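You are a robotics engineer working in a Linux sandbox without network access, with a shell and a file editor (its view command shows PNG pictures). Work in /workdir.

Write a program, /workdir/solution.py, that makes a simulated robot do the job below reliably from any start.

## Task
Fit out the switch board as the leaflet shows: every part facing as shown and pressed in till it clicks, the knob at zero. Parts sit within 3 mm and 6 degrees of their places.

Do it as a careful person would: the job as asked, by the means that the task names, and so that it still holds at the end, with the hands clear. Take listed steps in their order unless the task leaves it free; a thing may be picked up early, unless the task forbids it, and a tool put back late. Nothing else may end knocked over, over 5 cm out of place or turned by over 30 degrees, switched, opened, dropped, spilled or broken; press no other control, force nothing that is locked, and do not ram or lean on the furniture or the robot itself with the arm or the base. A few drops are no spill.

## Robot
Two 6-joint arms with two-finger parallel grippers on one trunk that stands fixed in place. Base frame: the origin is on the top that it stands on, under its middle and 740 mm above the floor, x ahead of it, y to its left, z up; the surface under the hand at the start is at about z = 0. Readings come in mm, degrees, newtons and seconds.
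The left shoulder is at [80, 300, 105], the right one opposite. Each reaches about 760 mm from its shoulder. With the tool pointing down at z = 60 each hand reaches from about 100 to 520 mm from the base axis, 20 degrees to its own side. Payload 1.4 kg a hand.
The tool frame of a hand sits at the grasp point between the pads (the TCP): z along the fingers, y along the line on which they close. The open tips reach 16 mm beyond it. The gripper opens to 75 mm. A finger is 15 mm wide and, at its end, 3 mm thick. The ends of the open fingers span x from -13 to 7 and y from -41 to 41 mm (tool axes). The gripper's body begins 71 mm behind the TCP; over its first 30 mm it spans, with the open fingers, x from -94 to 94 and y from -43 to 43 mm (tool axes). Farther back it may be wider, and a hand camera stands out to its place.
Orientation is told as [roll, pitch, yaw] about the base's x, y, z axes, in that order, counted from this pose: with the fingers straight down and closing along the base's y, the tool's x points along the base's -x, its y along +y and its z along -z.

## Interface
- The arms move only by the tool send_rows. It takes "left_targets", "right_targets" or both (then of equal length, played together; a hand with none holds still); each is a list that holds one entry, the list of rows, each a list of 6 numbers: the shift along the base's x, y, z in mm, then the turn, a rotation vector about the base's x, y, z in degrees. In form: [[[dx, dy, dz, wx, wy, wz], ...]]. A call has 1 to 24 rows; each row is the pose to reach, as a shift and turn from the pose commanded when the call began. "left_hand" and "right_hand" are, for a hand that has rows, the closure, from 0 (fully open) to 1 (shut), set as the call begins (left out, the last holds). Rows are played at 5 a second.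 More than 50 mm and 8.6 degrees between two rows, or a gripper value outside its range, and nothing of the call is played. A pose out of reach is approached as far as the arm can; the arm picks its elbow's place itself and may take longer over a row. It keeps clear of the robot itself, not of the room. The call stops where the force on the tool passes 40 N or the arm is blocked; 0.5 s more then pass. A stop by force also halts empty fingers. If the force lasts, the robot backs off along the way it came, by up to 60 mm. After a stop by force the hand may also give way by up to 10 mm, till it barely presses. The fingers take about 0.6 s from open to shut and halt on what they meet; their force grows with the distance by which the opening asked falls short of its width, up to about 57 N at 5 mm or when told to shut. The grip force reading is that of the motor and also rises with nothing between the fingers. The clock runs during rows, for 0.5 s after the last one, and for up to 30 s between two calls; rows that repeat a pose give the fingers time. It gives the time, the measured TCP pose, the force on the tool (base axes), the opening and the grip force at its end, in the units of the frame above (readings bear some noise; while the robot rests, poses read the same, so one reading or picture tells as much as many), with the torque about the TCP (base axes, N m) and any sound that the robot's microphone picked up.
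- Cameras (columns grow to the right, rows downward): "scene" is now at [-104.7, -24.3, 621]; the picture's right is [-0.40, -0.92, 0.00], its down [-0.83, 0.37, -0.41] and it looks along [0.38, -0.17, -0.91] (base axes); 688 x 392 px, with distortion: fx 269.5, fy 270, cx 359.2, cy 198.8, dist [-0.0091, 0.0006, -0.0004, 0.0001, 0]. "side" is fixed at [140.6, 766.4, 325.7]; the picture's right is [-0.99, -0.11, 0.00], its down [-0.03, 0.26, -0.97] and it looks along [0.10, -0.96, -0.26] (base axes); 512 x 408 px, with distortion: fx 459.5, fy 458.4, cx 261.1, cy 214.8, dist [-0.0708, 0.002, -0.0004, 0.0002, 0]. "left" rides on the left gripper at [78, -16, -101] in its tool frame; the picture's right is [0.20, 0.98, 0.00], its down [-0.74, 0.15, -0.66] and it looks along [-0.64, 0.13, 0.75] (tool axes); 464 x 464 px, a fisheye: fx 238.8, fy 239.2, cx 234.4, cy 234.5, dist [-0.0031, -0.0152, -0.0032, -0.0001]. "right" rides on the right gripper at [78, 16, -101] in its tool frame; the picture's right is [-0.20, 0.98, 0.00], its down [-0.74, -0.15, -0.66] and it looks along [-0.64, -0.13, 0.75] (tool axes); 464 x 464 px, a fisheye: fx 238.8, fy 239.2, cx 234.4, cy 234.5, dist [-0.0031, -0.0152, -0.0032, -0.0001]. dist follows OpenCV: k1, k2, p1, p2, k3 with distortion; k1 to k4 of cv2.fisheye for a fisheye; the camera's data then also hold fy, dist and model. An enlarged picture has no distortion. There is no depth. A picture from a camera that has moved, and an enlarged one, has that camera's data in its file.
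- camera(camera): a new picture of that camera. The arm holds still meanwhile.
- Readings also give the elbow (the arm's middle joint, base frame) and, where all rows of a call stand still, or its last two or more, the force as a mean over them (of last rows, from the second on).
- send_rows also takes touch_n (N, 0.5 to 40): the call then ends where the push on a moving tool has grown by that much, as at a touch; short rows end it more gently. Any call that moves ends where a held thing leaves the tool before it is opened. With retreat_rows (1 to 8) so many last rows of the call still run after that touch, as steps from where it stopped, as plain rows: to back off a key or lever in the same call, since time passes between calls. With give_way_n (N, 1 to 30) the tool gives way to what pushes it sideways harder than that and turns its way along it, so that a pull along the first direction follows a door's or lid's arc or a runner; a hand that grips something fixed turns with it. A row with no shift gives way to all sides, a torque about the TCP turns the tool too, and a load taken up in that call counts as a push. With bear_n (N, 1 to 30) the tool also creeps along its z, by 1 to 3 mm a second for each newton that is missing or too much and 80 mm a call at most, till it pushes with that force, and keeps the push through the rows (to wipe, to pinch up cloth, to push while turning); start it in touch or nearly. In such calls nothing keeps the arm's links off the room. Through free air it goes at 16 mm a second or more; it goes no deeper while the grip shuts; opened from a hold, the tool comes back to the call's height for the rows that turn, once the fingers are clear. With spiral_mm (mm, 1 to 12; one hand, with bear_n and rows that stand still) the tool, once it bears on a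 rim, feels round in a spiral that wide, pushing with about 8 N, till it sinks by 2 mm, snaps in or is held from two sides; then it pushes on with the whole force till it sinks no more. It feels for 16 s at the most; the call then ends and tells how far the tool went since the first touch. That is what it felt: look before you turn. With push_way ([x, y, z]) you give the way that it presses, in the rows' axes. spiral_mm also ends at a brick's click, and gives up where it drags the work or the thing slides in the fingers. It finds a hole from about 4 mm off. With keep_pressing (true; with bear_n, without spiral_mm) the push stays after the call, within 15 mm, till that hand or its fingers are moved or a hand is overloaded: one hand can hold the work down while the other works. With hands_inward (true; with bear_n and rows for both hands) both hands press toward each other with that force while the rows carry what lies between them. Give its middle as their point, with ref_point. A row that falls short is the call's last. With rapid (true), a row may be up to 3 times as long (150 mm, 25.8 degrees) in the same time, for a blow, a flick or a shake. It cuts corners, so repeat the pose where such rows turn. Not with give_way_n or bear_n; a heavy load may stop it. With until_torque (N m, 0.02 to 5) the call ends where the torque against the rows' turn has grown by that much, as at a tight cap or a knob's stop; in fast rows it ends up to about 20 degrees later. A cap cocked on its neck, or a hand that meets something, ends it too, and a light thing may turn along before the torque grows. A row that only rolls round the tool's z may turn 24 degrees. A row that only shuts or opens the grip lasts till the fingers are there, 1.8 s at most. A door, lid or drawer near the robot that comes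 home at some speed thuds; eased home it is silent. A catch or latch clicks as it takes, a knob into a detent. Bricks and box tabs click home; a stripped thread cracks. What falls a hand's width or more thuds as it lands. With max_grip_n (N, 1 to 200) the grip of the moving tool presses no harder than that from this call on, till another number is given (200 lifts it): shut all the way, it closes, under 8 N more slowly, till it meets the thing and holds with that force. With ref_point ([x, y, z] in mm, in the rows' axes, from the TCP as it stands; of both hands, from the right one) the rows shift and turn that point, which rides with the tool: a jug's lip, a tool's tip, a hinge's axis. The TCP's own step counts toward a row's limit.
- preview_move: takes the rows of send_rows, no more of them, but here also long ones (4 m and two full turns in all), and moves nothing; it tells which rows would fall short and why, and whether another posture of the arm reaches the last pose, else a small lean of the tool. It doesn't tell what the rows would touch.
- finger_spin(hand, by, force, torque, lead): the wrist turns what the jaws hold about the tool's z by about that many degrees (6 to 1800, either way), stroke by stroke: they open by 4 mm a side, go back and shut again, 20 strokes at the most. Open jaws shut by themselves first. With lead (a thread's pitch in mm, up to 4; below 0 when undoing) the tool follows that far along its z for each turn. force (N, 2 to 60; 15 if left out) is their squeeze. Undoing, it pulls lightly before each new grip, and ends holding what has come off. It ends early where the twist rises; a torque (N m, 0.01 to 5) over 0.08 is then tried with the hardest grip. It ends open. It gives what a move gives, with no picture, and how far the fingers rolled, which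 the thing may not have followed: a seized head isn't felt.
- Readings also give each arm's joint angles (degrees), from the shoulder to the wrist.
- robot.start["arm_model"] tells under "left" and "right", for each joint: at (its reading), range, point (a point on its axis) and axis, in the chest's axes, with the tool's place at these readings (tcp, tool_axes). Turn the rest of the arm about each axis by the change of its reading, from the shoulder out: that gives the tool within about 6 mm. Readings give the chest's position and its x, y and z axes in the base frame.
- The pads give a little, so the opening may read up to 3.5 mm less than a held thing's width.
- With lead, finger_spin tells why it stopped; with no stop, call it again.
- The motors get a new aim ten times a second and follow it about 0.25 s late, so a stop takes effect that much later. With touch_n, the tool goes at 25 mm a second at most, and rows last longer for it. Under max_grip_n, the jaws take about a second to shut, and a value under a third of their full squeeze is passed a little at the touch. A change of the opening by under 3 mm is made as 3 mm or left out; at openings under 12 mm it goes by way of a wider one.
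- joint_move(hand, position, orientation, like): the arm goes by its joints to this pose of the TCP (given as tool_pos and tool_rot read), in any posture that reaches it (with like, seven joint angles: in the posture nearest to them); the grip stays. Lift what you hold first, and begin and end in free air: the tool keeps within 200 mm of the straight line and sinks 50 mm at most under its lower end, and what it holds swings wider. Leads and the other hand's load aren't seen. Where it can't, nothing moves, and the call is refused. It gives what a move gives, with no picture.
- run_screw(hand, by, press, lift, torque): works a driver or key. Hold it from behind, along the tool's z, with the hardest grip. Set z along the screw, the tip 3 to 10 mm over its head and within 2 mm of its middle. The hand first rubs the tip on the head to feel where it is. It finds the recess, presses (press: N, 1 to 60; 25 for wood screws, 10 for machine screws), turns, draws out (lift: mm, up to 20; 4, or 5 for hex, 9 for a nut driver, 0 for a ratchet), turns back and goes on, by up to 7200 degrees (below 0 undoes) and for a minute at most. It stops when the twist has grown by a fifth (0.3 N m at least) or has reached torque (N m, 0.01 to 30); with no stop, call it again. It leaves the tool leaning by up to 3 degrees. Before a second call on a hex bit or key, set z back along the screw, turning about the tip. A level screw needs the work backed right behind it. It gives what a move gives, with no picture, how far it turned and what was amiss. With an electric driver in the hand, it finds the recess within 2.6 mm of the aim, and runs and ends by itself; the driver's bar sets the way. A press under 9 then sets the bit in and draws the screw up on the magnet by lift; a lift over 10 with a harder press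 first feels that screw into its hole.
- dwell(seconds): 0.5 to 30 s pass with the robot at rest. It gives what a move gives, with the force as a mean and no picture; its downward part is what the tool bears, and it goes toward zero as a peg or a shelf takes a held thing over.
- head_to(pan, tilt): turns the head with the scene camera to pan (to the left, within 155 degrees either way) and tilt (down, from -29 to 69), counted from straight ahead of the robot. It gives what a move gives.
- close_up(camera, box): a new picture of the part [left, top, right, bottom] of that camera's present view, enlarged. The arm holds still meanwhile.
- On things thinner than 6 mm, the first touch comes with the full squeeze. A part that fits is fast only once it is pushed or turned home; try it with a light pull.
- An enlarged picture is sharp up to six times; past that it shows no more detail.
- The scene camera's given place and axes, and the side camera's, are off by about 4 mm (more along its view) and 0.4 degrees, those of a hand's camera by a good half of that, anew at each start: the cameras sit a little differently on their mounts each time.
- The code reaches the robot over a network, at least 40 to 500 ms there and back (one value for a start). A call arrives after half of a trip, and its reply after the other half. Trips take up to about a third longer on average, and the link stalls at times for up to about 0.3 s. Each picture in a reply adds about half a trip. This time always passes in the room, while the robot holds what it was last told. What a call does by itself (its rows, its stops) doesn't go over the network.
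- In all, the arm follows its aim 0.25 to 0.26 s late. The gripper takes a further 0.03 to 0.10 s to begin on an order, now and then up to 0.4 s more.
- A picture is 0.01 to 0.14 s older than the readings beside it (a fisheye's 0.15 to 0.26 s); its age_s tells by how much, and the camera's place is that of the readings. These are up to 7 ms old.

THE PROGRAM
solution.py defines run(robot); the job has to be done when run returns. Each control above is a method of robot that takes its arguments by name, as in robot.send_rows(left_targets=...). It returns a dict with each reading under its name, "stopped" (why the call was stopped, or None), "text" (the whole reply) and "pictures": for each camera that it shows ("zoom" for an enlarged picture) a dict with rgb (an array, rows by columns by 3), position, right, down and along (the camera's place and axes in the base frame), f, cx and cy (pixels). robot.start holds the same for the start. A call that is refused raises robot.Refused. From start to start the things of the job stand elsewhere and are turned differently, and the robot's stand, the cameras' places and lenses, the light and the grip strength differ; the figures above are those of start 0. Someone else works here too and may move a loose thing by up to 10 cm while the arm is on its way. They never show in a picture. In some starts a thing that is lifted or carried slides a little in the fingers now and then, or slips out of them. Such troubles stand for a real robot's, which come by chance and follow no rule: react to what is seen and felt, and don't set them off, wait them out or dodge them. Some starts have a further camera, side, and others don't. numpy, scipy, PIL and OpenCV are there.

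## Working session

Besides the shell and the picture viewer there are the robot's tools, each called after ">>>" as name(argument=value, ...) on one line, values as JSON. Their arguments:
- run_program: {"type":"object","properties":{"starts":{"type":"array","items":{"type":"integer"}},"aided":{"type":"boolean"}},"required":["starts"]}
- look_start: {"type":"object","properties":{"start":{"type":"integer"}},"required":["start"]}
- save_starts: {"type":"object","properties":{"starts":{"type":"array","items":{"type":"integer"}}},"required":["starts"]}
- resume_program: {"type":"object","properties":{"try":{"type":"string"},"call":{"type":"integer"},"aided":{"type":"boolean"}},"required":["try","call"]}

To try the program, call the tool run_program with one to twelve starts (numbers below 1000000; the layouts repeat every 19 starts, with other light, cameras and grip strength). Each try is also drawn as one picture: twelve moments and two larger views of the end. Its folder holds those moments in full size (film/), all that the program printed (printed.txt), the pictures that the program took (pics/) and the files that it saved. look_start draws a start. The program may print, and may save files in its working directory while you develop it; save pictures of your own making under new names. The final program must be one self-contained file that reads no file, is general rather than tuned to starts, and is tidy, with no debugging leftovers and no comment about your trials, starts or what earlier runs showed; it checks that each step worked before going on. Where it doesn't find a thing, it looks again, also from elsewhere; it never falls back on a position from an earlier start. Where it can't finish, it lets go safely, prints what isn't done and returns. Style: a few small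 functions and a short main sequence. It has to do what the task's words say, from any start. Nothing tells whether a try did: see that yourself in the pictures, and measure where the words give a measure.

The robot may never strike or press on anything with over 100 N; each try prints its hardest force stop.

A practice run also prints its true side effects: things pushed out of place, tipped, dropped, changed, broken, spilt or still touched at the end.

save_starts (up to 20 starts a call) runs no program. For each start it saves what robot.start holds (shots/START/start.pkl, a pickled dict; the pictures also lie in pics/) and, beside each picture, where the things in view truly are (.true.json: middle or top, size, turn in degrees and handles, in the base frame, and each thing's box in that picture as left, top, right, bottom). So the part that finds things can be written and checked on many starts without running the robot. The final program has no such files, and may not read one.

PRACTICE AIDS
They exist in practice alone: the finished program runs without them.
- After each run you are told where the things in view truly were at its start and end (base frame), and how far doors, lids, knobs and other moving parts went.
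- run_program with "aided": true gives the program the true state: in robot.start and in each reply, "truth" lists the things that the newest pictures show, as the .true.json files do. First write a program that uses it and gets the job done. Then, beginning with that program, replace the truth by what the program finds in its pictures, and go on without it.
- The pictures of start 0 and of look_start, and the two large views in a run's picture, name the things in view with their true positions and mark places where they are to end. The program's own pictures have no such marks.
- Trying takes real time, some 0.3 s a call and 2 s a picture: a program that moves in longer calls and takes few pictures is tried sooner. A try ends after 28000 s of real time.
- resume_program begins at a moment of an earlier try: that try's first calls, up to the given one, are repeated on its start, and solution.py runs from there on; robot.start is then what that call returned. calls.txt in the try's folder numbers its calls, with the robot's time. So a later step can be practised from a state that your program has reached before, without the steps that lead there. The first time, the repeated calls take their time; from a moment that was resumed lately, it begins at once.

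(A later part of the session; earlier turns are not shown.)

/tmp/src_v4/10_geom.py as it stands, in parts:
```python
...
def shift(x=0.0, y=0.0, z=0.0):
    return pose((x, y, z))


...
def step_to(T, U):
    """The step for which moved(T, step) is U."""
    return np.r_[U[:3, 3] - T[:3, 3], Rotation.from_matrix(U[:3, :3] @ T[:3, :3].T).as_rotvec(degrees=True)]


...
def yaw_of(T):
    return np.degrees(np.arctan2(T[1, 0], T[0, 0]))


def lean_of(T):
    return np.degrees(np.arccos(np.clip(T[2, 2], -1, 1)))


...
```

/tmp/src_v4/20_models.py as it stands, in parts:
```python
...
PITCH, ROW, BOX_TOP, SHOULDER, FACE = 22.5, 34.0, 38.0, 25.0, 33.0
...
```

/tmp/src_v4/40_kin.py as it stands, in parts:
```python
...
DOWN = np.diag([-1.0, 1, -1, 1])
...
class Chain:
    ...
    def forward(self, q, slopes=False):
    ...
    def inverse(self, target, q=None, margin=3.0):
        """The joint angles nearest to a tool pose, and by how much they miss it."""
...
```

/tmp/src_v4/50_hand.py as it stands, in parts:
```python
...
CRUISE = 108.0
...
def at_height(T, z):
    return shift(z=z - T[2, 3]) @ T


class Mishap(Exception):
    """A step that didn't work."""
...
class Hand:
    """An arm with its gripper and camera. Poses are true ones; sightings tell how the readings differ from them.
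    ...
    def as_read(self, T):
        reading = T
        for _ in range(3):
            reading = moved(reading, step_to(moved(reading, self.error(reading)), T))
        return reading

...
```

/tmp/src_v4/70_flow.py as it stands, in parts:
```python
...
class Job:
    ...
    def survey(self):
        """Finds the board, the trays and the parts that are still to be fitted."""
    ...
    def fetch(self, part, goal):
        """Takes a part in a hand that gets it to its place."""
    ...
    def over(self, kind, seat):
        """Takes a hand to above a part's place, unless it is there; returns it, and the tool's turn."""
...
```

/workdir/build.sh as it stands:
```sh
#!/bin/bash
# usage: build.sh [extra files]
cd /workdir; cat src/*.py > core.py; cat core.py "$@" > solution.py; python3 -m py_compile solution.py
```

View /workdir/runs/019_start216/film.png

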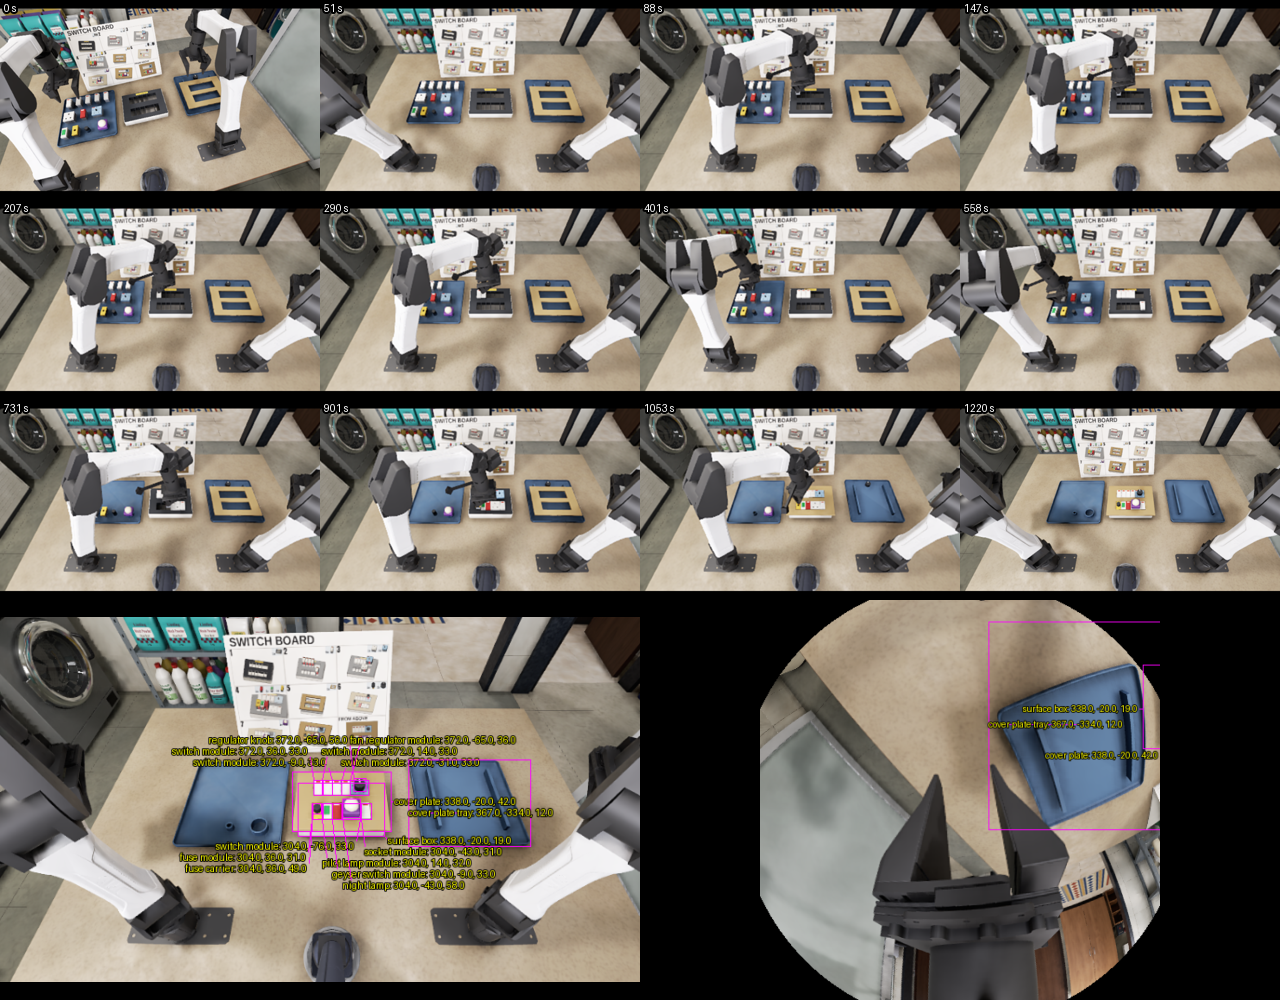

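```bash
cd /workdir && sed -n '/PART cover/,/PART carrier/p' runs/019_start225/printed.txt | cut -c1-190; echo ======; sed -n '/PART cover/,/PART carrier/p' runs/019_start211/printed.txt | cut -c1-190 | head -60
```

```text
PART cover 0 0 t 706.0
  pick right 14 0 [ 346.94 -339.51   25.02] opening 39.5
    #173 look 0.78 [-2.72 -4.8   2.16 -0.64 -0.06 -1.  ]
   approach [  1.45   1.8  -64.15   0.15  -0.02   1.5 ] ('cover', 0.83, 540)
    #174 look 0.9 [-0.39  0.48  0.19  0.22 -0.14  0.04]
   align [-0.91 -0.24  0.58 -0.27 -0.07 -0.35] ('cover', 0.89, 473)
    #175 look 0.88 [ 0.12  0.08 -0.23 -0.05  0.04  0.02]
   pick [-0.45  0.98  0.28  0.22  0.17  0.16] ('cover', 0.86, 456)
   width 20.6
    #176 examine 0.7 [-0.14  0.27 -0.32 -0.07 -0.02 -0.19] cam [ 1.14  0.61 -0.58] sq [ 0.27 -0.07 -0.19]
    #177 look 0.79 [ 0.44  0.36 -0.22  0.1   0.2  -0.82]
    #178 examine 0.7 [ 0.07 -0.06 -0.02 -0.05 -0.01  0.02] cam [ 0.18 -0.13  0.  ] sq [ 0.2  -0.12 -0.17]
   approach [  2.63  -0.61 -24.06   0.27  -0.76  -0.99] ('box', 0.8, 774)
    #179 look 0.82 [ 1.14 -0.21  0.35 -0.2   0.2  -0.28]
    #180 examine 0.7 [-1.09  0.    0.44  0.09  0.11  0.06] cam [ 0.06 -0.01 -0.04] sq [ 0.21 -0.03 -0.11]
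   align [-0.18  0.71  1.82  0.59 -0.48  0.44] ('box', 0.82, 630)
    #181 look 0.81 [-0.22 -0.45 -0.25 -0.33 -0.08 -0.12]
    #182 examine 0.66 [ 0.    0.03 -0.    0.03 -0.    0.  ] cam [ 0.09  0.07 -0.02] sq [ 0.24 -0.01 -0.11]
   insert [ 0.36 -0.13 -0.05  0.12 -0.06  0.5 ] ('box', 0.81, 527)
    #183 look 0.78 [-0.33  0.71  0.49  0.17 -0.15  0.15]
    #184 examine 0.65 [ 0.03  0.24  0.15 -0.03  0.03  0.  ] cam [-0.02  0.07  0.05] sq [ 0.48 -0.03 -0.11]
   insert [ 0.84  0.26 -1.03  0.06  0.08  0.36] ('box', 0.8, 479)
    #185 look 0.84 [ 0.65 -0.34 -0.35  0.1   0.15 -0.12]
    #186 examine 0.7 [-0.03 -0.28 -0.1  -0.1   0.07  0.05] cam [ 0.03 -0.01 -0.05] sq [ 0.19 -0.13 -0.06]
   align [ 0.22  0.28  0.96  0.09 -0.55 -0.01] ('box', 0.84, 629)
    #187 look 0.82 [-0.05 -0.29  0.27 -0.11  0.16 -0.09]
    #188 examine 0.68 [-0.03  0.11 -0.14  0.2  -0.24 -0.03] cam [ 0.02 -0.02 -0.  ] sq [ 0.31  0.07 -0.09]
   insert [-0.26  1.26  0.38 -0.    0.09  0.05] ('box', 0.82, 559)
    #189 look 0.77 [ 0.23 -0.48  0.36 -0.11 -0.12 -0.08]
    #190 examine 0.7 [-0.01 -0.11 -0.05 -0.58 -0.83  0.2 ] cam [ 0.02 -0.02 -0.01] sq [ 0.2  -0.52  0.11]
   insert [-0.52  1.21  0.47 -0.92 -0.22  0.17] ('box', 0.8, 458)
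    #191 look 0.51 [ 0.45  0.66 -0.01 -0.2  -0.01  1.28]
   lies False [ 0.88 -0.33  5.57  2.76  0.78 -0.11]
MISHAP 751.8 the cover lies on top of its place
the cover lies on top of its place
    #192 look 0.52 [-0.22 -0.17  0.15 -0.05  0.07  0.09]
   lies False [ 0.98 -0.12  5.48  2.79  0.9  -0.15]
  pick right 14 0 [336.24 -74.96  43.48] opening 39.5
    #193 look 0.76 [-0.19  0.84 -0.28 -0.14 -0.08  0.12]
   approach [  0.53   0.61 -42.19   0.1   -0.28   0.18] ('cover', 0.74, 448)
    #194 look 0.73 [ 0.86 -1.12  0.29  0.19  0.34  0.33]
   align [-1.01  1.07 -1.32 -0.53 -0.31 -0.45] ('cover', 0.67, 398)
    #195 look 0.74 [-0.23 -0.15 -0.06  0.24 -0.4   0.1 ]
   pick [ 0.22  0.88 -2.79 -0.34  0.7  -0.16] ('cover', 0.69, 372)
MISHAP 764.1 the fingers missed the cover
the fingers missed the cover
    #196 look 0.53 [-2.27 -0.65 -0.05  0.22  0.04 -0.26]
   lies True [ 1.16  0.86  2.2   0.03  1.88 -0.14]
  press
    #197 look 0.69 [ 0.33 -0.76 -0.31 -0.07 -0.09  0.19]
   align [-0.41  0.03 -0.26 -0.03  0.41  0.25] ('box', 0.7, 1218)
   push 10 True [ 0.29 -0.59 -0.36] [ 0.1  0.  12.2]
   push 15 True [ 0.29 -0.7   0.05] [ 0.3  0.4 17. ]
   >> 779.0 heard: snap
   push 20 True [ 0.24 -0.    1.48] [-0.2  0.1 21.8]
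   clicks 1 right 14 [ 0.  -0.5  0.6]
PART carrier -2.5 -1 t 782.5
======
PART cover 0 0 t 1080.9
  pick right 20 180 [ 567.12 -308.14   24.46] opening 39.5
    #240 look 0.85 [-2.87  1.48  2.29  0.12 -0.32 -0.13]
   approach [  6.01  -0.82 -66.9   -0.08  -0.12  -0.39] ('cover', 0.81, 539)
    #241 look 0.87 [ 0.63 -1.63  0.69 -0.22  0.06 -0.33]
   align [-0.25 -0.26 -1.6   0.12  0.12  0.24] ('cover', 0.87, 478)
    #242 look 0.82 [ 0.41  0.89 -0.36 -0.1  -0.   -0.16]
   pick [-1.53 -2.15 -4.77 -0.42  0.4   0.01] ('cover', 0.82, 463)
MISHAP 1100.5 the fingers missed the cover
the fingers missed the cover
  SELECT tra:0.76 box:0.62 car:0.67 lam:0.50 tra:0.40 cov:0.63 kno:0.81 | missing [] | rest [(0.39, 'carrier'), (0.36, 'carrier'), (0.34, 'carrier')]
    #243 look 0.77 [-4.46 -3.43 -0.13  0.32 -1.38  1.87]
    #244 look 0.72 [-5.09 -7.34  2.42  0.01 -1.66 -2.76]
  SURVEY 1136.2 tra(180,103,-0;135) box(380,-79,-0;-49) tra(579,-294,0;51) kno(640,-215,4;-45) car(126,47,6;-45) cov(567,-304,24;-40) lam(176,-4,6;-44)
  pick right 20 180 [ 567.18 -304.24   23.96] opening 39.5
    #245 look 0.79 [-2.46 -1.62 -0.45 -0.19  0.4  -0.91]
   approach [  2.04   0.3  -64.11  -0.    -0.21  -0.55] ('cover', 0.82, 539)
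    #246 look 0.87 [-0.17 -0.32 -0.55 -0.17  0.05 -0.52]
   align [-0.26  0.39 -1.97 -0.01  0.17  0.17] ('cover', 0.88, 478)
    #247 look 0.85 [ 0.4   0.33 -0.17  0.   -0.03  0.08]
   pick [-1.98  0.18 -5.15  0.03  0.61  0.22] ('cover', 0.85, 468)
MISHAP 1157.1 the fingers missed the cover
the fingers missed the cover
  SELECT tra:0.76 box:0.62 car:0.68 lam:0.50 tra:0.40 cov:0.61 kno:0.81 | missing [] | rest [(0.41, 'carrier'), (0.39, 'carrier'), (0.38, 'carrier')]
    #248 look 0.76 [-4.56 -3.24 -0.37  0.25 -1.3   2.06]
    #249 look 0.73 [-4.97 -7.48  2.89  0.29 -1.77 -2.69]
  SURVEY 1192.9 tra(181,103,-0;135) box(381,-79,-0;-49) tra(578,-294,0;51) kno(641,-215,4;-45) car(126,47,6;-45) cov(567,-304,24;-40) lam(176,-4,6;-44)
  pick right 20 180 [ 566.81 -304.41   23.97] opening 35.5
    #250 look 0.79 [-2.55 -1.43 -0.04 -0.15  0.3  -1.  ]
   approach [  0.7    0.28 -64.18   0.26  -0.04  -0.42] ('cover', 0.83, 542)
    #251 look 0.86 [ 0.41 -1.01 -0.35 -0.11 -0.02 -0.57]
   align [-3.16  2.12 -0.79  0.1   0.1   0.32] ('cover', 0.86, 486)
    #252 look 0.87 [-0.3   0.3  -0.11  0.03  0.01 -0.08]
   align [ 0.47 -0.64 -1.28 -0.04 -0.05  0.  ] ('cover', 0.88, 479)
    #253 look 0.83 [-0.13  0.87 -0.4  -0.07  0.13 -0.01]
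   pick [ 0.37 -0.81 -0.98 -0.01  0.02  0.06] ('cover', 0.83, 463)
   width 20.6
    #254 examine 0.64 [-0.15  0.06 -0.47  0.15  0.04 -0.01] cam [-0.38  0.09 -0.4 ] sq [ 0.06  0.15 -0.01]
    #255 look 0.74 [-0.07  2.51 -1.42 -0.51  0.24 -0.63]
    #256 examine 0.64 [-0.05 -0.01 -0.03  0.19 -0.02  0.  ] cam [ 0.04 -0.09  0.03] sq [ 0.06  0.34 -0.01]
   approach [  5.26  -4.82 -25.57   0.48  -0.96  -1.23] ('box', 0.75, 684)
    #257 look 0.71 [ 0.59 -2.09  0.93  0.07  0.21 -0.14]
    #258 examine 0.61 [ 0.55  0.07 -0.44  0.28  0.08  0.01] cam [ 0.08  0.09 -0.07] sq [ 0.13  0.62 -0.  ]
   align [ 1.46  0.49  1.63 -0.03 -0.86  0.19] ('box', 0.71, 633)
    #259 look 0.71 [-0.08 -0.36  0.04  0.21 -0.09 -0.1 ]
    #260 examine 0.59 [ 0.31  0.04  0.26 -0.23 -0.08  0.02] cam [-0.04 -0.01 -0.05] sq [0.17 0.39 0.02]
   align [-0.48  0.05  3.07 -0.56 -0.   -0.29] ('box', 0.72, 610)
    #261 look 0.69 [ 0.02  0.02 -0.5  -0.05  0.02  0.04]
    #262 examine 0.68 [-0.93 -0.01  0.39 -0.08  0.05 -0.03] cam [-0.17 -0.12 -0.34] sq [ 0.17  0.31 -0.01]
   insert [-0.27 -0.44  0.3  -0.33 -0.08 -0.14] ('box', 0.7, 586)
    #263 look 0.76 [-0.12  0.5   0.99  0.04 -0.01  0.4 ]
    #264 examine 0.6 [ 0.08 -0.9   0.05 -0.59  0.1  -0.02] cam [-0.02 -0.02 -0.04] sq [-0.73 -0.29 -0.03]
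   insert [ 0.17  0.02  2.65 -0.68  0.45 -0.37] ('box', 0.76, 516)
    #265 look 0.48 [-1.41 -0.74  0.28  0.31  0.2   0.47]
   lies True [ 1.85 -1.28  1.16  0.24  0.21  0.09]
  press
    #266 look 0.66 [ 0.61 -2.12  1.02  0.37 -0.08  0.19]
   approach [ -2.48   1.66 -52.88  -0.59   0.47   0.9 ] ('box', 0.64, 1506)
    #267 look 0.65 [ 0.02 -0.08 -0.1  -0.03  0.01 -0.04]
   align [-0.25  2.18 -1.88  0.12  0.25  0.24] ('box', 0.64, 1303)
```

```bash
cd /workdir && sed -n '/PART knob/,/PART lamp/p' runs/019_start211/printed.txt | cut -c1-190 | uniq -c | head -50; echo =====; sed -n 1,32p runs/019_start218/printed.txt | cut -c1-420
```

```text
      1 PART knob 2 1 t 1312.5
      9   NOT CLEAR right
      1 MISHAP 1312.5 the knob is out of reach
      1 the knob is out of reach
      1   SELECT tra:0.78 tra:0.76 box:0.50 kno:0.81 lam:0.52 | missing [] | rest [(0.34, 'knob'), (0.31, 'knob'), (0.28, 'knob')]
      1     #284 look 0.66 [-7.55 -3.06  0.17  0.08 -1.45  1.42]
      1     #285 look 0.68 [-6.93 -5.58  2.12 -0.04 -2.06 -3.18]
      1   SURVEY 1380.9 tra(572,-289,-0;141) tra(179,105,-0;135) box(379,-79,0;-49) kno(637,-216,4;-45) lam(173,-2,6;-46)
      1   pick right 32 -120 [ 637.18 -216.46    4.12] opening 44.870000000000005
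      1     #286 look 0.89 [-3.8  -4.17 -1.49 -1.32  0.14 -2.29]
      1    approach [  4.98  -0.2  -84.08   0.36   3.05   2.5 ] ('knob', 0.85, 86)
      1     #287 look 0.9 [ 0.45  0.1  -0.55 -0.44 -0.33 -2.01]
      1    align [-1.17  0.96 -6.94  0.35  0.75  2.39] ('knob', 0.84, 86)
      1     #288 look 0.89 [ 1.09  2.9   1.04  0.09 -0.02  0.28]
      1    pick [-2.54 -3.71 -6.46 -0.5   0.53 -0.36] ('knob', 0.83, 86)
      1 MISHAP 1425.1 the fingers don't get round the knob
      1 the fingers don't get round the knob
      1   NOT CLEAR right
      1 MISHAP 1428.4 the knob is out of reach
      1 the knob is out of reach
      1   SELECT tra:0.78 tra:0.76 box:0.50 kno:0.80 lam:0.52 | missing [] | rest [(0.33, 'knob'), (0.31, 'knob'), (0.29, 'knob')]
      1     #289 look 0.69 [-7.41 -2.81  0.49  0.23 -1.19  1.37]
      1     #290 look 0.68 [-6.52 -6.02  2.25 -0.03 -2.11 -3.17]
      1   SURVEY 1494.8 tra(571,-288,-0;140) tra(179,105,-0;135) box(379,-79,0;-49) kno(637,-216,4;-44) lam(173,-2,6;-46)
      6   NOT CLEAR right
      1   pick right 32 -120 [ 637.22 -216.4     4.12] opening 40.870000000000005
      1     #291 look 0.91 [-3.25 -4.72 -0.78 -1.33 -0.26 -2.07]
      1    approach [  6.79   2.52 -85.69   0.54   2.63   2.53] ('knob', 0.89, 86)
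      1     #292 look 0.9 [ 0.11  0.25 -1.92 -0.43  0.03 -1.85]
      1    align [ 0.73  0.67  4.39  0.64 -0.44  1.9 ] ('knob', 0.86, 86)
      1     #293 look 0.87 [-0.1   2.94  0.63  0.18 -0.03  0.53]
      1    pick [ 0.04 -4.21 -3.35 -0.47  0.16 -1.32] ('knob', 0.81, 86)
      1    width 25.9
      1     #294 examine 0.91 [ 0.92  0.36 -1.6   0.31  0.75 -0.74] cam [-0.2  -0.21 -0.62] sq [ 0.36  0.55 -0.36]
      1   relay [ 120. -105.]
      1     #295 look 0.61 [-6.42 -0.3  -1.99  0.17 -0.4   0.96]
      1     #296 examine 0.91 [-0.02  0.01  0.03 -0.05 -0.1   0.05] cam [-0.16 -0.05  0.15] sq [ 0.37  0.49 -0.32]
      1    approach [  7.81   3.35 -82.3   -1.13  -0.24  -0.87] None
      1     #297 look 0.54 [-0.41 -2.31  1.1  -0.03  0.42  1.19]
      1     #298 examine 0.84 [ 0.04 -0.01 -0.06  0.13  0.76  0.08] cam [ 0.09 -0.22 -0.1 ] sq [ 0.36  0.54 -0.36]
      1    align [ 2.66  4.74  6.    0.8  -1.81 -1.51] None
      1     #299 look 0.54 [ 1.18 -0.32 -0.67 -0.01 -0.11 -0.2 ]
      1     #300 examine 0.88 [-0.01 -0.    0.06  0.1  -0.61  0.2 ] cam [-0.12 -0.13 -0.09] sq [ 0.35  0.52 -0.34]
      1    align [-2.8   2.73  4.84  0.35  0.38  0.97] None
      1     #301 look 0.57 [-2.31 -0.22  0.53  0.03  0.01  0.68]
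      1   pick right 14 -80 [ 120.3  -105.15   -0.04] opening 40.870000000000005
      1     #302 look 0.72 [-0.09 -0.74  0.13  0.15 -0.41  0.75]
      1    approach [  2.54   1.29 -86.95  -0.51   0.12  -1.45] ('knob', 0.93, 84)
      1     #303 look 0.77 [ 1.17  0.82 -0.95  0.42 -0.2  -0.24]
      1    align [-1.86 -1.83 -0.03 -0.61  0.37  1.08] ('knob', 0.93, 86)
=====
PART switch -2.5 1 t 0.0
  SELECT tra:0.76 tra:0.66 box:0.73 reg:0.73 gey:0.71 car:0.65 kno:0.75 lam:0.61 cov:0.75 swi:0.83 swi:0.82 swi:0.82 swi:0.83 swi:0.79 soc:0.77 pil:0.70 fus:0.67 | missing [] | rest [(0.46, 'carrier'), (0.43, 'carrier'), (0.43, 'carrier')]
    #0 look 0.75 [ 0.94  4.59 -0.37 -1.94 -2.54  1.83]
    #1 look 0.76 [ 2.71  7.71 -0.44  1.75  3.32 -0.54]
  SURVEY 60.2 tra(358,-252,-0;80) box(341,29,-1;-89) tra(357,290,-0;90) swi(439,251,4;-90) swi(437,338,4;-89) swi(438,294,4;-90) swi(439,207,4;-90) swi(437,382,4;-90) soc(358,373,4;-89) cov(341,-254,24;-99) kno(456,-269,4;-98) reg(359,250,4;-89) gey(358,312,4;-90) pil(277,383,4;-89) fus(278,339,4;-90) car(279,293,6;-89) lam(280,224,6;-86)
  pick left 14 180 [438.73 207.25   4.09] opening 62.25
    #2 look 0.71 [-0.77 -4.72 -0.39 -0.58  1.01 -0.11]
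   approach [  0.33   4.72 -66.18   0.91  -0.45   0.59] ('switch', 0.72, 209)
    #3 look 0.63 [ 1.8   1.72 -2.03  0.16  0.36  0.18]
MISHAP 73.9 the switch isn't where it was
the switch isn't where it was
  SELECT tra:0.77 tra:0.68 box:0.73 reg:0.74 gey:0.70 car:0.64 kno:0.75 lam:0.61 cov:0.75 swi:0.81 swi:0.79 swi:0.82 swi:0.83 swi:0.78 soc:0.78 pil:0.70 fus:0.66 | missing [] | rest [(0.46, 'carrier'), (0.45, 'carrier'), (0.43, 'carrier')]
    #4 look 0.74 [ 0.5   5.12 -0.59 -1.83 -2.74  1.77]
    #5 look 0.75 [ 2.78  7.59 -0.46  1.78  3.31 -0.48]
  SURVEY 135.8 tra(358,-253,-0;80) box(341,28,-1;-89) tra(358,290,-0;90) swi(437,338,4;-89) swi(438,295,4;-90) swi(413,221,4;-92) swi(439,252,4;-89) soc(357,373,4;-90) swi(437,382,4;-89) cov(341,-255,24;-99) kno(456,-269,4;-98) reg(359,250,4;-90) gey(359,312,4;-90) pil(277,382,4;-90) fus(278,339,4;-89) car(279,293,6;-90) lam(280,224,6;-85)
MISHAP 135.8 the switch is out of reach
the switch is out of reach
  SELECT tra:0.77 tra:0.68 box:0.73 reg:0.74 gey:0.71 kno:0.74 lam:0.61 cov:0.75 swi:0.81 swi:0.78 swi:0.82 swi:0.83 swi:0.83 soc:0.77 pil:0.70 fus:0.66 car:0.67 | missing [] | rest [(0.46, 'carrier'), (0.44, 'carrier'), (0.43, 'carrier')]
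    #6 look 0.73 [ 0.46  4.77 -0.08 -1.83 -2.63  1.83]
    #7 look 0.76 [ 2.67  7.47 -0.4   1.71  3.24 -0.47]
  SURVEY 236.2 tra(358,-252,-0;80) box(341,28,-1;-89) tra(358,290,-0;90) swi(437,338,4;-89) swi(437,382,4;-90) swi(438,295,4;-89) swi(413,221,4;-93) swi(439,252,4;-89) soc(358,373,4;-90) cov(341,-255,24;-99) kno(456,-269,4;-98) reg(359,250,4;-89) gey(359,312,4;-90) pil(277,382,4;-89) car(279,293,6;-90) fus(278,339,4;-89) lam(280,224,6;-85)
  pick left 14 180 [412.77 221.2    4.15] opening 51.25
    #8 look 0.71 [-0.02 -4.79  0.07 -0.97  0.56 -0.64]
   approach [  1.15   4.78 -64.91   0.8   -0.91   2.68] ('switch', 0.69, 192)
    #9 look 0.71 [ 0.21  2.1  -0.47  0.13  0.27  0.68]
   align [-1.33 -2.8   1.19 -0.21 -0.52 -0.63] ('switch', 0.7, 184)
    #10 look 0.7 [ 0.33  0.07  0.33  0.03 -0.09  0.06]
   align [ 0.25 -0.6   0.48 -0.04 -0.23 -0.22] ('switch', 0.7, 185)
    #11 look 0.7 [ 0.8  -0.86  0.3   0.02  0.03 -0.08]
   pick [-1.27  0.05 -0.87 -0.11  0.13  0.15] ('switch', 0.67, 181)
   width 43.5
    #12 examine 0.75 [-0.47  0.63 -0.13 -0.41  0.09  0.03] cam [-0.52  0.03 -0.4 ] sq [ 0.63 -0.41  0.03]
```

```bash
cd /workdir && ls exp; for d in runs/01[789]_start*; do echo "${d#runs/} $(sed -n '/PART cover/,/PART carrier/p' $d/printed.txt | awk '/^   pick/{p=$0} /^   insert/{l=$0; n++} /^   lies/{print n, p, l, $0; exit}' | sed "s/('[a-z]*', [0-9.]*, [0-9]*)//g; s/  */ /g")"; done
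```

```text
aid.py
common.py
e1.py
e2.py
e3.py
e4.py
e5.py
e6.py
k.py
trace.py
017_start101 2 pick [-0.39 -0.18 -0.42 0.02 0.02 0.02] insert [ 0.04 -0.6 4.31 0.13 0.15 -0.32] lies 2.8 [-0.96 0.56 1.66 -0.21 -0.74 0.33]
017_start105 2 pick [-0.88 -1.12 0.46 0.08 -0.07 -0.33] insert [-0.76 -0.34 3.63 0.69 -0.18 -0.02] lies 2.3 [ 0.16 0.02 1.94 -0.17 -0.18 -0.41]
017_start106 2 pick [ 0.12 0.71 -1.17 -0.06 -0.05 0.25] insert [ 0.57 1.08 1.4 -0.16 -0.01 0.19] lies 9.6 [-0.6 -0.64 5.39 2.87 -0.08 -0.06]
017_start107 2 pick [ 0.38 -0.22 0.41 -0.15 -0.22 -0.03] insert [-1.14 -0.82 1.12 -0.12 0.32 -0.08] lies 3.3 [ 1. 0.41 1.7 0.3 1.05 -0.06]
017_start109 2 pick [ 0.05 0.4 0.38 0.12 -0.4 -0.09] insert [ 1.25 -1.11 1.42 -0.06 -0.04 -0.15] lies 9.2 [-1.54 0.23 8.68 -0.29 -0.21 0.21]
017_start111 3 pick [-0.71 -0.99 -0.22 0.13 -0.17 -0.29] insert [ 1.33 0.72 1.43 -0.1 0.04 -0.02] lies 9.3 [-1.46 -0.96 8.93 -0.23 -0.02 0.15]
017_start112 2 pick [-1.42 -0.09 0.02 -0.21 -0.14 0.06] insert [ 0.7 1.86 0.93 -0.05 -0.01 0.11] lies 9.7 [-0.68 -1.45 9.09 -0.26 0.3 -0.35]
017_start113 
017_start95 2 pick [-0.55 -0.63 -0.23 -0. -0.06 -0.13] insert [ 0.96 0.86 1.73 -0.32 0.06 0.05] lies 2.6 [-0.81 0.85 1.47 -0.35 -0.66 0.28]
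017_start96 2 pick [-0.23 0.3 1.52 0.26 -0.13 0.08] insert [-0.46 -0.3 2.61 0.07 -0.54 0.29] lies 4.8 [ 1.29 0.75 2.31 -0.07 1.7 -0.04]
017_start97 48 pick [ 1.06 0.75 1.32 0.09 -0.1 0.02] insert [-1.55 -0.68 0.21 -0.53 0.48 0.23] lies 9.5 [ 1.24 0.64 9.3 0.07 -0.1 -0.11]
017_start98 2 pick [-0.35 -0.05 0.4 0.05 -0.05 0.09] insert [ 1.26 -1.83 0.94 -0.46 -0.04 0.18] lies 9.2 [-1.45 2. 9.01 -0.1 -0.12 0.02]
018_start190 2 pick [-0.55 -0.03 -0.95 0.18 0.06 0.29] insert [-0.24 0.88 1.34 -0.43 0.32 0.18] lies True [-0.75 0.41 1.26 -0.06 -1.01 0.09]
018_start191 6 pick [-0.47 0.34 0.62 0.19 -0.04 0.14] insert [-0.23 -0.49 1.44 0.18 -0.3 -0.2 ] lies True [1.21 0.56 2.1 0.06 1.55 0.1 ]
018_start192 2 pick [ 0.52 -0.11 -0.88 -0.05 -0.06 0.05] insert [ 1.02 -0.51 1.65 1.51 1.55 0.1 ] lies True [-0.69 -0.65 1.91 0.55 -0.7 -0.1 ]
018_start193 3 pick [-0.17 0.69 -0.04 0.1 0.07 0.21] insert [-0.25 -0.17 2.31 0.35 -1.17 0.04] lies True [-0.67 0.58 1.4 -0.07 -0.64 0.25]
018_start196 2 pick [-1.15 -0.84 -0. 0.67 0.44 -0.08] insert [ 1.24 0.27 0.42 0.21 0.06 -0.25] lies True [0.98 0.38 2.15 0.07 1.26 0.56]
018_start200 6 pick [-0.78 0.64 -1.29 -0.01 0.02 0.27] insert [ 0.67 -0.24 2.51 0.01 0.07 0.1 ] lies True [ 0.17 -0.01 1.87 -0.23 -0.12 0.02]
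018_start201 6 pick [ 1.38 1.72 1.32 0.12 -0.24 0.09] insert [-0.42 0.49 0.4 -0.15 -0.07 0.14] lies True [ 1.18 0.79 2.24 -0.03 1.7 -0.01]
018_start202 2 pick [-0.93 1.38 0.02 0.28 -0.09 0.13] insert [-0.68 -0.53 0.27 -0.39 -0.11 0.14] lies True [1.28 0.82 2.06 0.24 1.21 0.54]
018_start203 
018_start204 4 pick [ 0.97 -0.26 0.82 0.05 -0.17 -0.01] insert [ 0.09 -1.11 1.3 -0.15 0.16 0.16] lies True [1.27 0.78 2.3 0.04 1.66 0.08]
018_start207 6 pick [-0.26 -0.06 -0.47 0.16 0.01 0.01] insert [ 0.43 -0.01 2.34 0.11 -0.13 -0.24] lies True [1.1 0.39 2.26 0.01 1.24 0.24]
018_start208 4 pick [-0.62 -0.31 1.36 0.08 -0.27 -0.09] insert [-0.14 -0.95 1.5 0.16 0.29 0.22] lies True [ 1.11 0.44 2.39 -0.17 1.53 0. ]
019_start211 2 pick [ 0.37 -0.81 -0.98 -0.01 0.02 0.06] insert [ 0.17 0.02 2.65 -0.68 0.45 -0.37] lies True [ 1.85 -1.28 1.16 0.24 0.21 0.09]
019_start213 6 pick [ 1.73 0.62 1.38 0.19 -0.34 0.25] insert [-0.04 -0.34 0.86 -0.67 0.42 0.12] lies True [ 1.1 0.86 2.2 -0.13 1.7 -0.05]
019_start214 4 pick [-0.47 -0.23 0.71 -0.02 -0.06 -0.17] insert [ 0.25 -0.64 0.66 -0.9 -0.39 -0.15] lies True [ 1.29 0.97 2. 0.01 1.48 -0.01]
019_start215 2 pick [ 0.2 0.99 0.1 0.03 -0.4 0.16] insert [-0.53 0.17 1.51 0.53 -0.2 0.05] lies True [ 1.31 0.2 2.32 -0.15 1.69 -0.11]
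019_start216 2 pick [-0.25 0.86 0.41 0.09 -0.23 -0.39] insert [-0.21 0.13 1.43 -0.21 -0.1 0.27] lies True [ 0.99 0.82 1.96 -0.18 1.39 -0.28]
019_start217 2 pick [ 0.2 -0.62 -0.43 0.04 0.13 -0.11] insert [ 0.87 0.11 2.69 -0.1 0.32 -0.39] lies True [1.23 0.94 2.37 0.06 1.45 0.1 ]
019_start218 4 pick [ 0.46 -1.17 1.87 -0.35 -0.27 -0.18] insert [ 0.15 0.03 0.01 -0.3 -0.28 -0.12] lies True [ 1.29 0.19 2.06 -0.04 1.44 0.12]
019_start219 2 pick [-0.71 -0.23 -1.33 0.04 0.28 0.19] insert [ 0.69 0.45 3.19 0.21 -0.03 0.25] lies True [-0.63 -0.01 1.86 -0.31 -0.83 -0.11]
019_start222 2 pick [ 0.09 -0.74 0.39 -0.05 0.04 -0.09] insert [-0.16 0.33 2.36 -1.34 0.27 0.33] lies True [-0.62 0.42 1.34 0.17 -0.75 0.08]
019_start224 9 pick [ 0.76 0.37 0.42 0.08 -0.33 0.01] insert [ 0.07 0.28 1.26 -0.52 -0.14 -0.04] lies True [ 1.18 0.63 2.15 0. 1.65 -0.04]
019_start225 4 pick [-0.45 0.98 0.28 0.22 0.17 0.16] insert [-0.52 1.21 0.47 -0.92 -0.22 0.17] lies False [ 0.88 -0.33 5.57 2.76 0.78 -0.11]
019_start226 8 pick [-2.34 -0.09 0.21 -0.02 -0.21 -0.08] insert [-0.31 -0.31 0.43 -1.34 -0.67 -0.06] lies True [ 1.22 0.48 2.06 0.02 1.86 -0.23]
```

```bash
cd /workdir && for d in runs/01[89]_start*; do echo "${d#runs/} $(sed -n '/PART carrier/,/PART knob/p' $d/printed.txt | grep -E '^   (insert|push|clicks|relax|>>)' | tail -n +2| sed "s/('[a-z]*', [0-9.]*, [0-9]*)//g; s/  */ /g" | tail -4 | tr '\n' '|' | cut -c1-230)"; done
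```

```text
018_start190  push 15 True [ 1.1 1.07 -2.12] [ 0. 1.7 20.3]| >> 905.5 heard: snap| push 20 True [2.19 2.61 2.33] [ 0.6 1.5 20.6]| clicks 1 right 14 [2.2 3.2 1.8]|
018_start191  push 10 True [ 1.95 -0.97 -2.1 ] [ 0.9 0.1 13.7]| >> 762.1 heard: snap| push 15 True [ 3.16 -2.01 2.28] [ 0.4 -1. 14.5]| clicks 1 left 13 [ 1.7 -0.1 -1.6]|
018_start192  push 10 True [ 0.01 1.82 -2.71] [ 2. 2.8 15.8]| >> 926.4 heard: snap| push 15 True [0.12 2.95 2.06] [-0.1 -0.7 15.7]| clicks 1 right 15 [ 0.6 1. -0.6]|
018_start193  push 10 True [ 2.93 -2.03 -2.32] [-0.8 0.5 12.8]| >> 667.9 heard: snap| push 15 True [ 3.88 -2.05 2.27] [ 1.3 -1.9 16.6]| clicks 1 left 13 [ 1.4 -2.4 0.3]|
018_start196  push 15 True [ 2.4 -2.69 0.93] [ 1.7 -0.3 14.9]| >> 1102.0 heard: snap| push 20 True [ 3.17 -3.12 5.64] [ 1.9 -0.9 19.5]| clicks 1 left 14 [-0.1 0.1 -2.3]|
018_start200  push 15 True [ 2.25 1.45 -1.99] [ 1.6 1.5 19.7]| >> 942.5 heard: snap| push 20 True [4.87 2.36 3.4 ] [ 2.7 2.3 20.8]| clicks 1 right 14 [2.2 2.6 1. ]|
018_start201  push 15 True [ 3.3 -1.39 -1.37] [-0.9 2. 16.2]| >> 753.3 heard: snap| push 20 True [ 3.24 -1.99 2.51] [ 0.4 -1.4 19.1]| clicks 1 left 13 [-0.2 -1.2 -0.5]|
018_start202  push 15 True [ 1.01 -1.4 -2.29] [ 2.2 -1.8 18.8]| >> 854.2 heard: snap| push 20 True [ 1.79 -1.87 1.79] [-1.6 1. 20.8]| clicks 1 left 14 [-3.5 1.5 -2.1]|
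018_start203 
018_start204  push 15 True [ 0.78 -1.23 -2.44] [ 0.5 0. 16.9]| >> 738.8 heard: snap| push 20 True [ 2.11 -2.26 3.03] [ 1.5 -1.1 21.7]| clicks 1 left 13 [-0.1 1. -1.6]|
018_start207  insert [ 0.51 -0.39 1.82 0. -0.6 -0.47] | >> 1007.8 heard: snap| push 10 True [ 0.19 -1.32 1.19] [-0.7 0.9 12.4]| clicks 1 left 14 [ 0.5 0.4 -0.6]|
018_start208  push 10 True [-0.25 -1.53 -1.22] [ 0.7 -0.8 13.3]| >> 873.2 heard: snap| push 15 True [-0.22 -2.47 3.7 ] [-0.6 0.8 15.8]| clicks 1 left 14 [-2. 1.6 -2.2]|
019_start211  push 10 True [ 0.33 1.23 -2.16] [ 0.4 1.7 12.7]| >> 1306.6 heard: snap| push 15 True [0.64 1.35 2.02] [-0.6 0.6 16.7]| clicks 1 right 14 [-2.4 -2.8 -2.6]|
019_start213  push 15 True [ 1.82 -0.62 -1.98] [ 2. -1. 18.4]| >> 783.7 heard: snap| push 20 True [ 3.25 -1.67 2.5 ] [ 1.7 -0.3 19.5]| clicks 1 left 13 [ 2.4 -2. 1. ]|
019_start214  push 15 True [ 0.32 2.24 -2.01] [ 2.6 2. 18.5]| >> 1143.1 heard: snap| push 20 True [1.77 3.24 2.46] [ 0.8 0.8 20.4]| clicks 1 right 14 [ 0.4 -0.2 -1.2]|
019_start215  push 10 True [ 1.91 -1.09 0.53] [ 3.2 -2.6 13. ]| >> 1037.9 heard: snap| push 15 True [ 2.64 -2.13 3.41] [ 2.5 -3.6 15.5]| clicks 1 left 14 [ 2.9 -3. 0.3]|
019_start216  push 10 True [ 2.83 -0.93 -0.87] [-1.7 1.4 12. ]| >> 1077.7 heard: snap| push 15 True [ 3.18 -1.29 2.86] [ 1.3 -1.5 15.3]| clicks 1 left 13 [-1. 0.8 -1.1]|
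019_start217  push 15 True [ 0.87 -0.89 -1.79] [ 0.1 0.8 16.4]| >> 829.4 heard: snap| push 20 True [ 0.91 -0.93 3.06] [ 1. -0.3 18.8]| clicks 1 left 13 [-0.5 0.8 -2.9]|
019_start218  push 10 True [ 2.82 -1.4 -3.05] [-0.1 0.3 12.8]| >> 1083.2 heard: snap| push 15 True [ 3.67 -1.31 1.91] [ 1.2 -0.5 16.6]| clicks 1 left 13 [ 0.7 0.7 -0.9]|
019_start219  push 15 True [ 2.16 0.92 -1.46] [ 2.2 2.2 18.8]| >> 989.7 heard: snap| push 20 True [3.72 2.18 3.28] [ 2.4 2.6 19.5]| clicks 1 right 14 [2.4 2.2 0.2]|
019_start222  push 15 True [ 0.71 -0.45 -1.54] [-0.1 1.3 15.5]| >> 968.2 heard: snap| push 20 True [ 0.69 -0.44 2.43] [-0.1 1. 21.3]| clicks 1 left 14 [-0.9 2.3 -1.2]|
019_start224  push 15 True [ 3.2 -1.67 -1.41] [ 1.9 -1.9 17.9]| >> 811.4 heard: snap| push 20 True [ 5.03 -2.87 4.27] [ 0.8 -1.5 20.3]| clicks 1 left 13 [ 0.6 0.1 -0.7]|
019_start225  push 15 True [ 1.98 -1.55 -0.78] [ 0.6 0.3 17.7]| >> 847.5 heard: snap| push 20 True [ 2.51 -2.4 3.88] [ 0.4 -0.5 19.7]| clicks 1 left 14 [ 0.8 -0.6 -0.5]|
019_start226  push 10 True [-0.51 -0.97 -1.14] [ 2.3 -2.1 12.4]| >> 1255.0 heard: snap| push 15 True [-0.68 -1.17 2.99] [ 0.3 -2.5 16. ]| clicks 1 left 14 [ 0. 1.5 -1.4]|
```

```bash
cd /workdir && cat > exp/knob.py <<'E'

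def run(robot):
    job=Job(robot); job.survey()
    pv=robot.preview_move
    def clear(self,poses):
        path, q = [], self.aim
        for T in map(self.as_read, poses):
            was, q = q, self.chain.inverse(at_height(T, CRUISE))[0]
            path += [self.chain.forward(between) for between in np.linspace(was, q, 6)[1:]]
            path += [shift(x, y, 8) @ T for x, y in ((12, 0), (0, 12), (-12, 0), (0, -12))] + [self.chain.forward(q)]
        rows = [step_to(self.chain.forward(self.aim), T).round(2).tolist() for T in path]
        t=pv(**{self.side + "_targets": [rows]})["text"]
        print('PV',self.side,[ (T[:3,3].round(),round(lean_of(T@DOWN)),round(yaw_of(T)),self.chain.inverse(self.as_read(T))[0].round()) for T in poses],t[:420].replace('\n',' '))
        return "would meet" not in t
    Hand.stays_clear=clear
    seat=shift(-2.5*PITCH,-ROW,33)
    job.over("carrier",seat)
    part=[t for t in job.things if t.kind=="knob"][0]
    job.things=[t for t in job.things if t.kind in ("box","tray","knob","lamp")]
    def pick(s,p,h,hold): print('PICK',h.side); raise Mishap('stop')
    Job.pick=pick
    try: job.fetch(part,job.box.T@shift(2*PITCH,ROW,47.5))
    except Mishap as e: print(e)
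    print(' '*3300+'.')
E
./build.sh exp/knob.py
```

```text
(no output)
```

>>> run_program(starts=[211])

```text
start 211: the program ran to its end; ended at 159 s after 53 calls; force stops 0; side effects: none; picture: runs/020_start211/film.png
truly, at the start (base frame, mm): surface box middle [385.0, -76.0, 19.0], turned -49.0 degrees; switch module middle [182.0, 228.0, 23.0], turned -45.0 degrees; switch module middle [213.0, 197.0, 23.0], turned -45.0 degrees; switch module middle [244.0, 166.0, 23.0], turned -45.0 degrees; switch module middle [275.0, 135.0, 23.0], turned -45.0 degrees; switch module middle [306.0, 104.0, 23.0], turned -45.0 degrees; fan regulator module middle [218.0, 78.0, 26.0], turned -45.0 degrees; socket module middle [131.0, 166.0, 21.0], turned -45.0 degrees; fuse module middle [98.0, 86.0, 21.0], turned -45.0 degrees; pilot lamp module middle [67.0, 117.0, 22.0], turned -45.0 degrees; geyser switch module middle [175.0, 122.0, 23.0], turned -45.0 degrees; cover plate middle [568.0, -304.0, 28.0], turned -39.0 degrees; regulator knob middle [643.0, -213.0, 13.0], turned -39.0 degrees; fuse carrier middle [131.0, 53.0, 21.0], turned -45.0 degrees; night lamp middle [180.0, 4.0, 32.0], turned -45.0 degrees; cover plate tray middle [580.0, -289.0, 12.0], turned -39.0 degrees
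truly, at the end (base frame, mm): surface box middle [385.0, -76.0, 19.0], turned -49.0 degrees; switch module middle [182.0, 228.0, 23.0], turned -45.0 degrees; switch module middle [213.0, 197.0, 23.0], turned -45.0 degrees; switch module middle [244.0, 166.0, 23.0], turned -45.0 degrees; switch module middle [275.0, 135.0, 23.0], turned -45.0 degrees; switch module middle [306.0, 104.0, 23.0], turned -45.0 degrees; fan regulator module middle [218.0, 78.0, 26.0], turned -45.0 degrees; socket module middle [131.0, 166.0, 21.0], turned -45.0 degrees; fuse module middle [98.0, 86.0, 21.0], turned -45.0 degrees; pilot lamp module middle [67.0, 117.0, 22.0], turned -45.0 degrees; geyser switch module middle [175.0, 122.0, 23.0], turned -45.0 degrees; cover plate middle [568.0, -304.0, 28.0], turned -39.0 degrees; regulator knob middle [643.0, -213.0, 13.0], turned -39.0 degrees; fuse carrier middle [131.0, 53.0, 21.0], turned -45.0 degrees; night lamp middle [180.0, 4.0, 32.0], turned -45.0 degrees; module tray middle [187.0, 110.0, 11.0], turned -45.0 degrees
                                                                                                                                                                                                                                                                                                                                                                                                                                                                                                                                                                                                                                                                                                                                                                                                                                                                                                                                                                                                                                                                                                                                                                                                                                                                                                                                                                           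                                                                                                                                                                                                                                                                                                                                                                                                                                                                                                                                                                                                                                                                                                                                                                                                                                                                                                                                                                                                                                                                                                                                                                                                                       .
```

```bash
cd /workdir && ./build.sh exp/trace.py; sed 's/array//g; s/  */ /g' runs/020_start211/printed.txt | cut -c1-640 | head -30
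```

```text
PV left [(([318., -57., 66.]), 14, 131, ([52., 36., 71., 61., 90., 6.]))] every row is in reach
PV right [(([ 117., -109., 21.]), 14, -129, ([ 72., -14., 140., 41., 94., 22.])), (([436., -96., 68.]), 14, -129, ([ 28., 34., 73., 61., 84., -21.]))] every row is in reach
PV right [(([ 117., -144., 21.]), 14, -129, ([ 69., -23., 146., 44., 94., 19.])), (([436., -96., 68.]), 14, -129, ([ 28., 34., 73., 61., 84., -21.]))] every row is in reach
PV right [(([ 142., -144., 21.]), 14, -129, ([ 62., -20., 144., 43., 92., 11.])), (([436., -96., 68.]), 14, -129, ([ 28., 34., 73., 61., 84., -21.]))] right hand would fall short: row 9 (row 9: the arm would meet the robot's body; short by 4.0 mm and 0.0 degrees; another posture of the arm reaches the last pose)
PV right [(([ 143., -145., 21.]), 14, -109, ([ 61., -20., 144., 42., 87., -8.])), (([438., -97., 68.]), 14, -109, ([ 28., 35., 71., 64., 80., -40.]))] right hand would fall short: row 6, 7, 8, 9, 10 (row 6: the arm would meet the robot's body; short by 27.0 mm and 0.0 degrees; another posture of the arm reaches the last pose)
PV right [(([ 145., -145., 21.]), 14, -89, ([ 61., -19., 144., 44., 82., -28.])), (([439., -97., 68.]), 14, -89, ([ 28., 36., 69., 69., 77., -61.]))] right hand would fall short: row 8, 9 (row 8: the arm would meet the robot's body; short by 6.0 mm and 0.0 degrees; another posture of the arm reaches the last pose)
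PV right [(([ 141., -138., 21.]), 14, 151, ([ 62., -15., 140., 55., 103., 92.])), (([435., -90., 68.]), 14, 151, ([ 29., 36., 69., 68., 101., 58.]))] every row is in reach
PV right [(([ 167., -144., 21.]), 14, -129, ([ 55., -17., 142., 41., 90., 5.])), (([436., -96., 68.]), 14, -129, ([ 28., 34., 73., 61., 84., -21.]))] right hand would fall short: row 9 (row 9: the arm would meet the robot's body; short by 10.0 mm and 0.0 degrees; another posture of the arm reaches the last pose)
PV right [(([ 168., -145., 21.]), 14, -109, ([ 55., -16., 142., 42., 85., -15.])), (([438., -97., 68.]), 14, -109, ([ 28., 35., 71., 64., 80., -40.]))] right hand would fall short: row 8, 9 (row 8: the arm would meet the robot's body; short by 5.0 mm and 0.0 degrees; another posture of the arm reaches the last pose)
PV right [(([ 170., -145., 21.]), 14, -89, ([ 55., -16., 141., 44., 81., -34.])), (([439., -97., 68.]), 14, -89, ([ 28., 36., 69., 69., 77., -61.]))] every row is in reach
PV right [(([ 191., -142., 21.]), 14, -149, ([ 50., -12., 139., 41., 94., 19.])), (([435., -95., 68.]), 14, -149, ([29., 34., 73., 60., 89., -1.]))] every row is in reach
PV right [(([ 216., -142., 21.]), 14, -149, ([ 45., -8., 136., 40., 93., 15.])), (([435., -95., 68.]), 14, -149, ([29., 34., 73., 60., 89., -1.]))] every row is in reach
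PV right [(([ 119., -110., 21.]), 14, -99, ([ 72., -14., 140., 40., 87., -7.])), (([435., -95., 68.]), 14, -149, ([29., 34., 73., 60., 89., -1.]))] right hand would fall short: row 9 (row 9: the arm would meet the robot's body; short by 8.0 mm and 0.0 degrees; another posture of the arm reaches the last pose)
PV right [(([ 121., -110., 21.]), 14, -79, ([ 72., -14., 140., 42., 82., -27.])), (([436., -96., 68.]), 14, -129, ([ 28., 34., 73., 61., 84., -21.]))] every row is in reach
PV right [(([ 119., -145., 21.]), 14, -99, ([ 68., -23., 146., 44., 86., -11.])), (([435., -95., 68.]), 14, -149, ([29., 34., 73., 60., 89., -1.]))] right hand would fall short: row 6, 7, 8, 9, 10 (row 6: the arm would meet the robot's body; short by 46.0 mm and 0.0 degrees; another posture of the arm reaches the last pose)
PV right [(([ 121., -145., 21.]), 14, -79, ([ 68., -22., 145., 45., 82., -31.])), (([436., -96., 68.]), 14, -129, ([ 28., 34., 73., 61., 84., -21.]))] right hand would fall short: row 8, 9 (row 8: the arm would meet the robot's body; short by 9.0 mm and 0.0 degrees; another posture of the arm reaches the last pose)
PV right [(([ 122., -144., 21.]), 14, -59, ([ 68., -21., 145., 48., 78., -51.])), (([438., -97., 68.]), 14, -109, ([ 28., 35., 71., 64., 80., -40.]))] every row is in reach
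PV right [(([ 143., -144., 21.]), 14, -119, ([ 61., -20., 144., 42., 89., 2.])), (([435., -93., 68.]), 14, -169, ([29., 34., 73., 61., 94., 19.]))] right hand would fall short: row 6, 8, 9, 10 (row 6: the arm would meet the robot's body; short by 21.0 mm and 0.0 degrees; another posture of the arm reaches the last pose)
PV right [(([ 141., -143., 21.]), 14, -139, ([ 62., -20., 144., 43., 94., 21.])), (([434., -91., 68.]), 14, 171, ([29., 35., 71., 64., 98., 38.]))] every row is in reach
PV right [(([ 168., -144., 21.]), 14, -119, ([ 55., -17., 142., 41., 88., -5.])), (([435., -93., 68.]), 14, -169, ([29., 34., 73., 61., 94., 19.]))] right hand would fall short: row 8, 9 (row 8: the arm would meet the robot's body; short by 8.0 mm and 0.0 degrees; another posture of the arm reaches the last pose)
PV right [(([ 166., -143., 21.]), 14, -139, ([ 55., -16., 142., 42., 93., 15.])), (([434., -91., 68.]), 14, 171, ([29., 35., 71., 64., 98., 38.]))] every row is in reach
PV right [(([ 193., -144., 21.]), 14, -119, ([ 49., -13., 139., 40., 87., -10.])), (([435., -93., 68.]), 14, -169, ([29., 34., 73., 61., 94., 19.]))] every row is in reach
PV right [(([ 218., -144., 21.]), 14, -119, ([ 45., -8., 136., 40., 85., -15.])), (([435., -93., 68.]), 14, -169, ([29., 34., 73., 61., 94., 19.]))] every row is in reach
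PV right [(([ 115., -107., 21.]), 14, -159, ([ 73., -12., 139., 45., 100., 52.])), (([438., -97., 68.]), 14, -109, ([ 28., 35., 71., 64., 80., -40.]))] every row is in reach
PV right [(([ 115., -142., 21.]), 14, -159, ([ 69., -21., 145., 48., 100., 49.])), (([438., -97., 68.]), 14, -109, ([ 28., 35., 71., 64., 80., -40.]))] every row is in reach
PV right [(([ 140., -142., 21.]), 14, -159, ([ 62., -19., 143., 45., 98., 41.])), (([438., -97., 68.]), 14, -109, ([ 28., 35., 71., 64., 80., -40.]))] every row is in reach
PV right [(([ 165., -142., 21.]), 14, -159, ([ 55., -16., 141., 43., 97., 35.])), (([438., -97., 68.]), 14, -109, ([ 28., 35., 71., 64., 80., -40.]))] every row is in reach
PV right [(([ 190., -142., 21.]), 14, -159, ([ 50., -12., 139., 42., 96., 29.])), (([438., -97., 68.]), 14, -109, ([ 28., 35., 71., 64., 80., -40.]))] every row is in reach
PV right [(([ 215., -142., 21.]), 14, -159, ([ 45., -8., 136., 40., 95., 25.])), (([438., -97., 68.]), 14, -109, ([ 28., 35., 71., 64., 80., -40.]))] every row is in reach
the knob is out of reach
```

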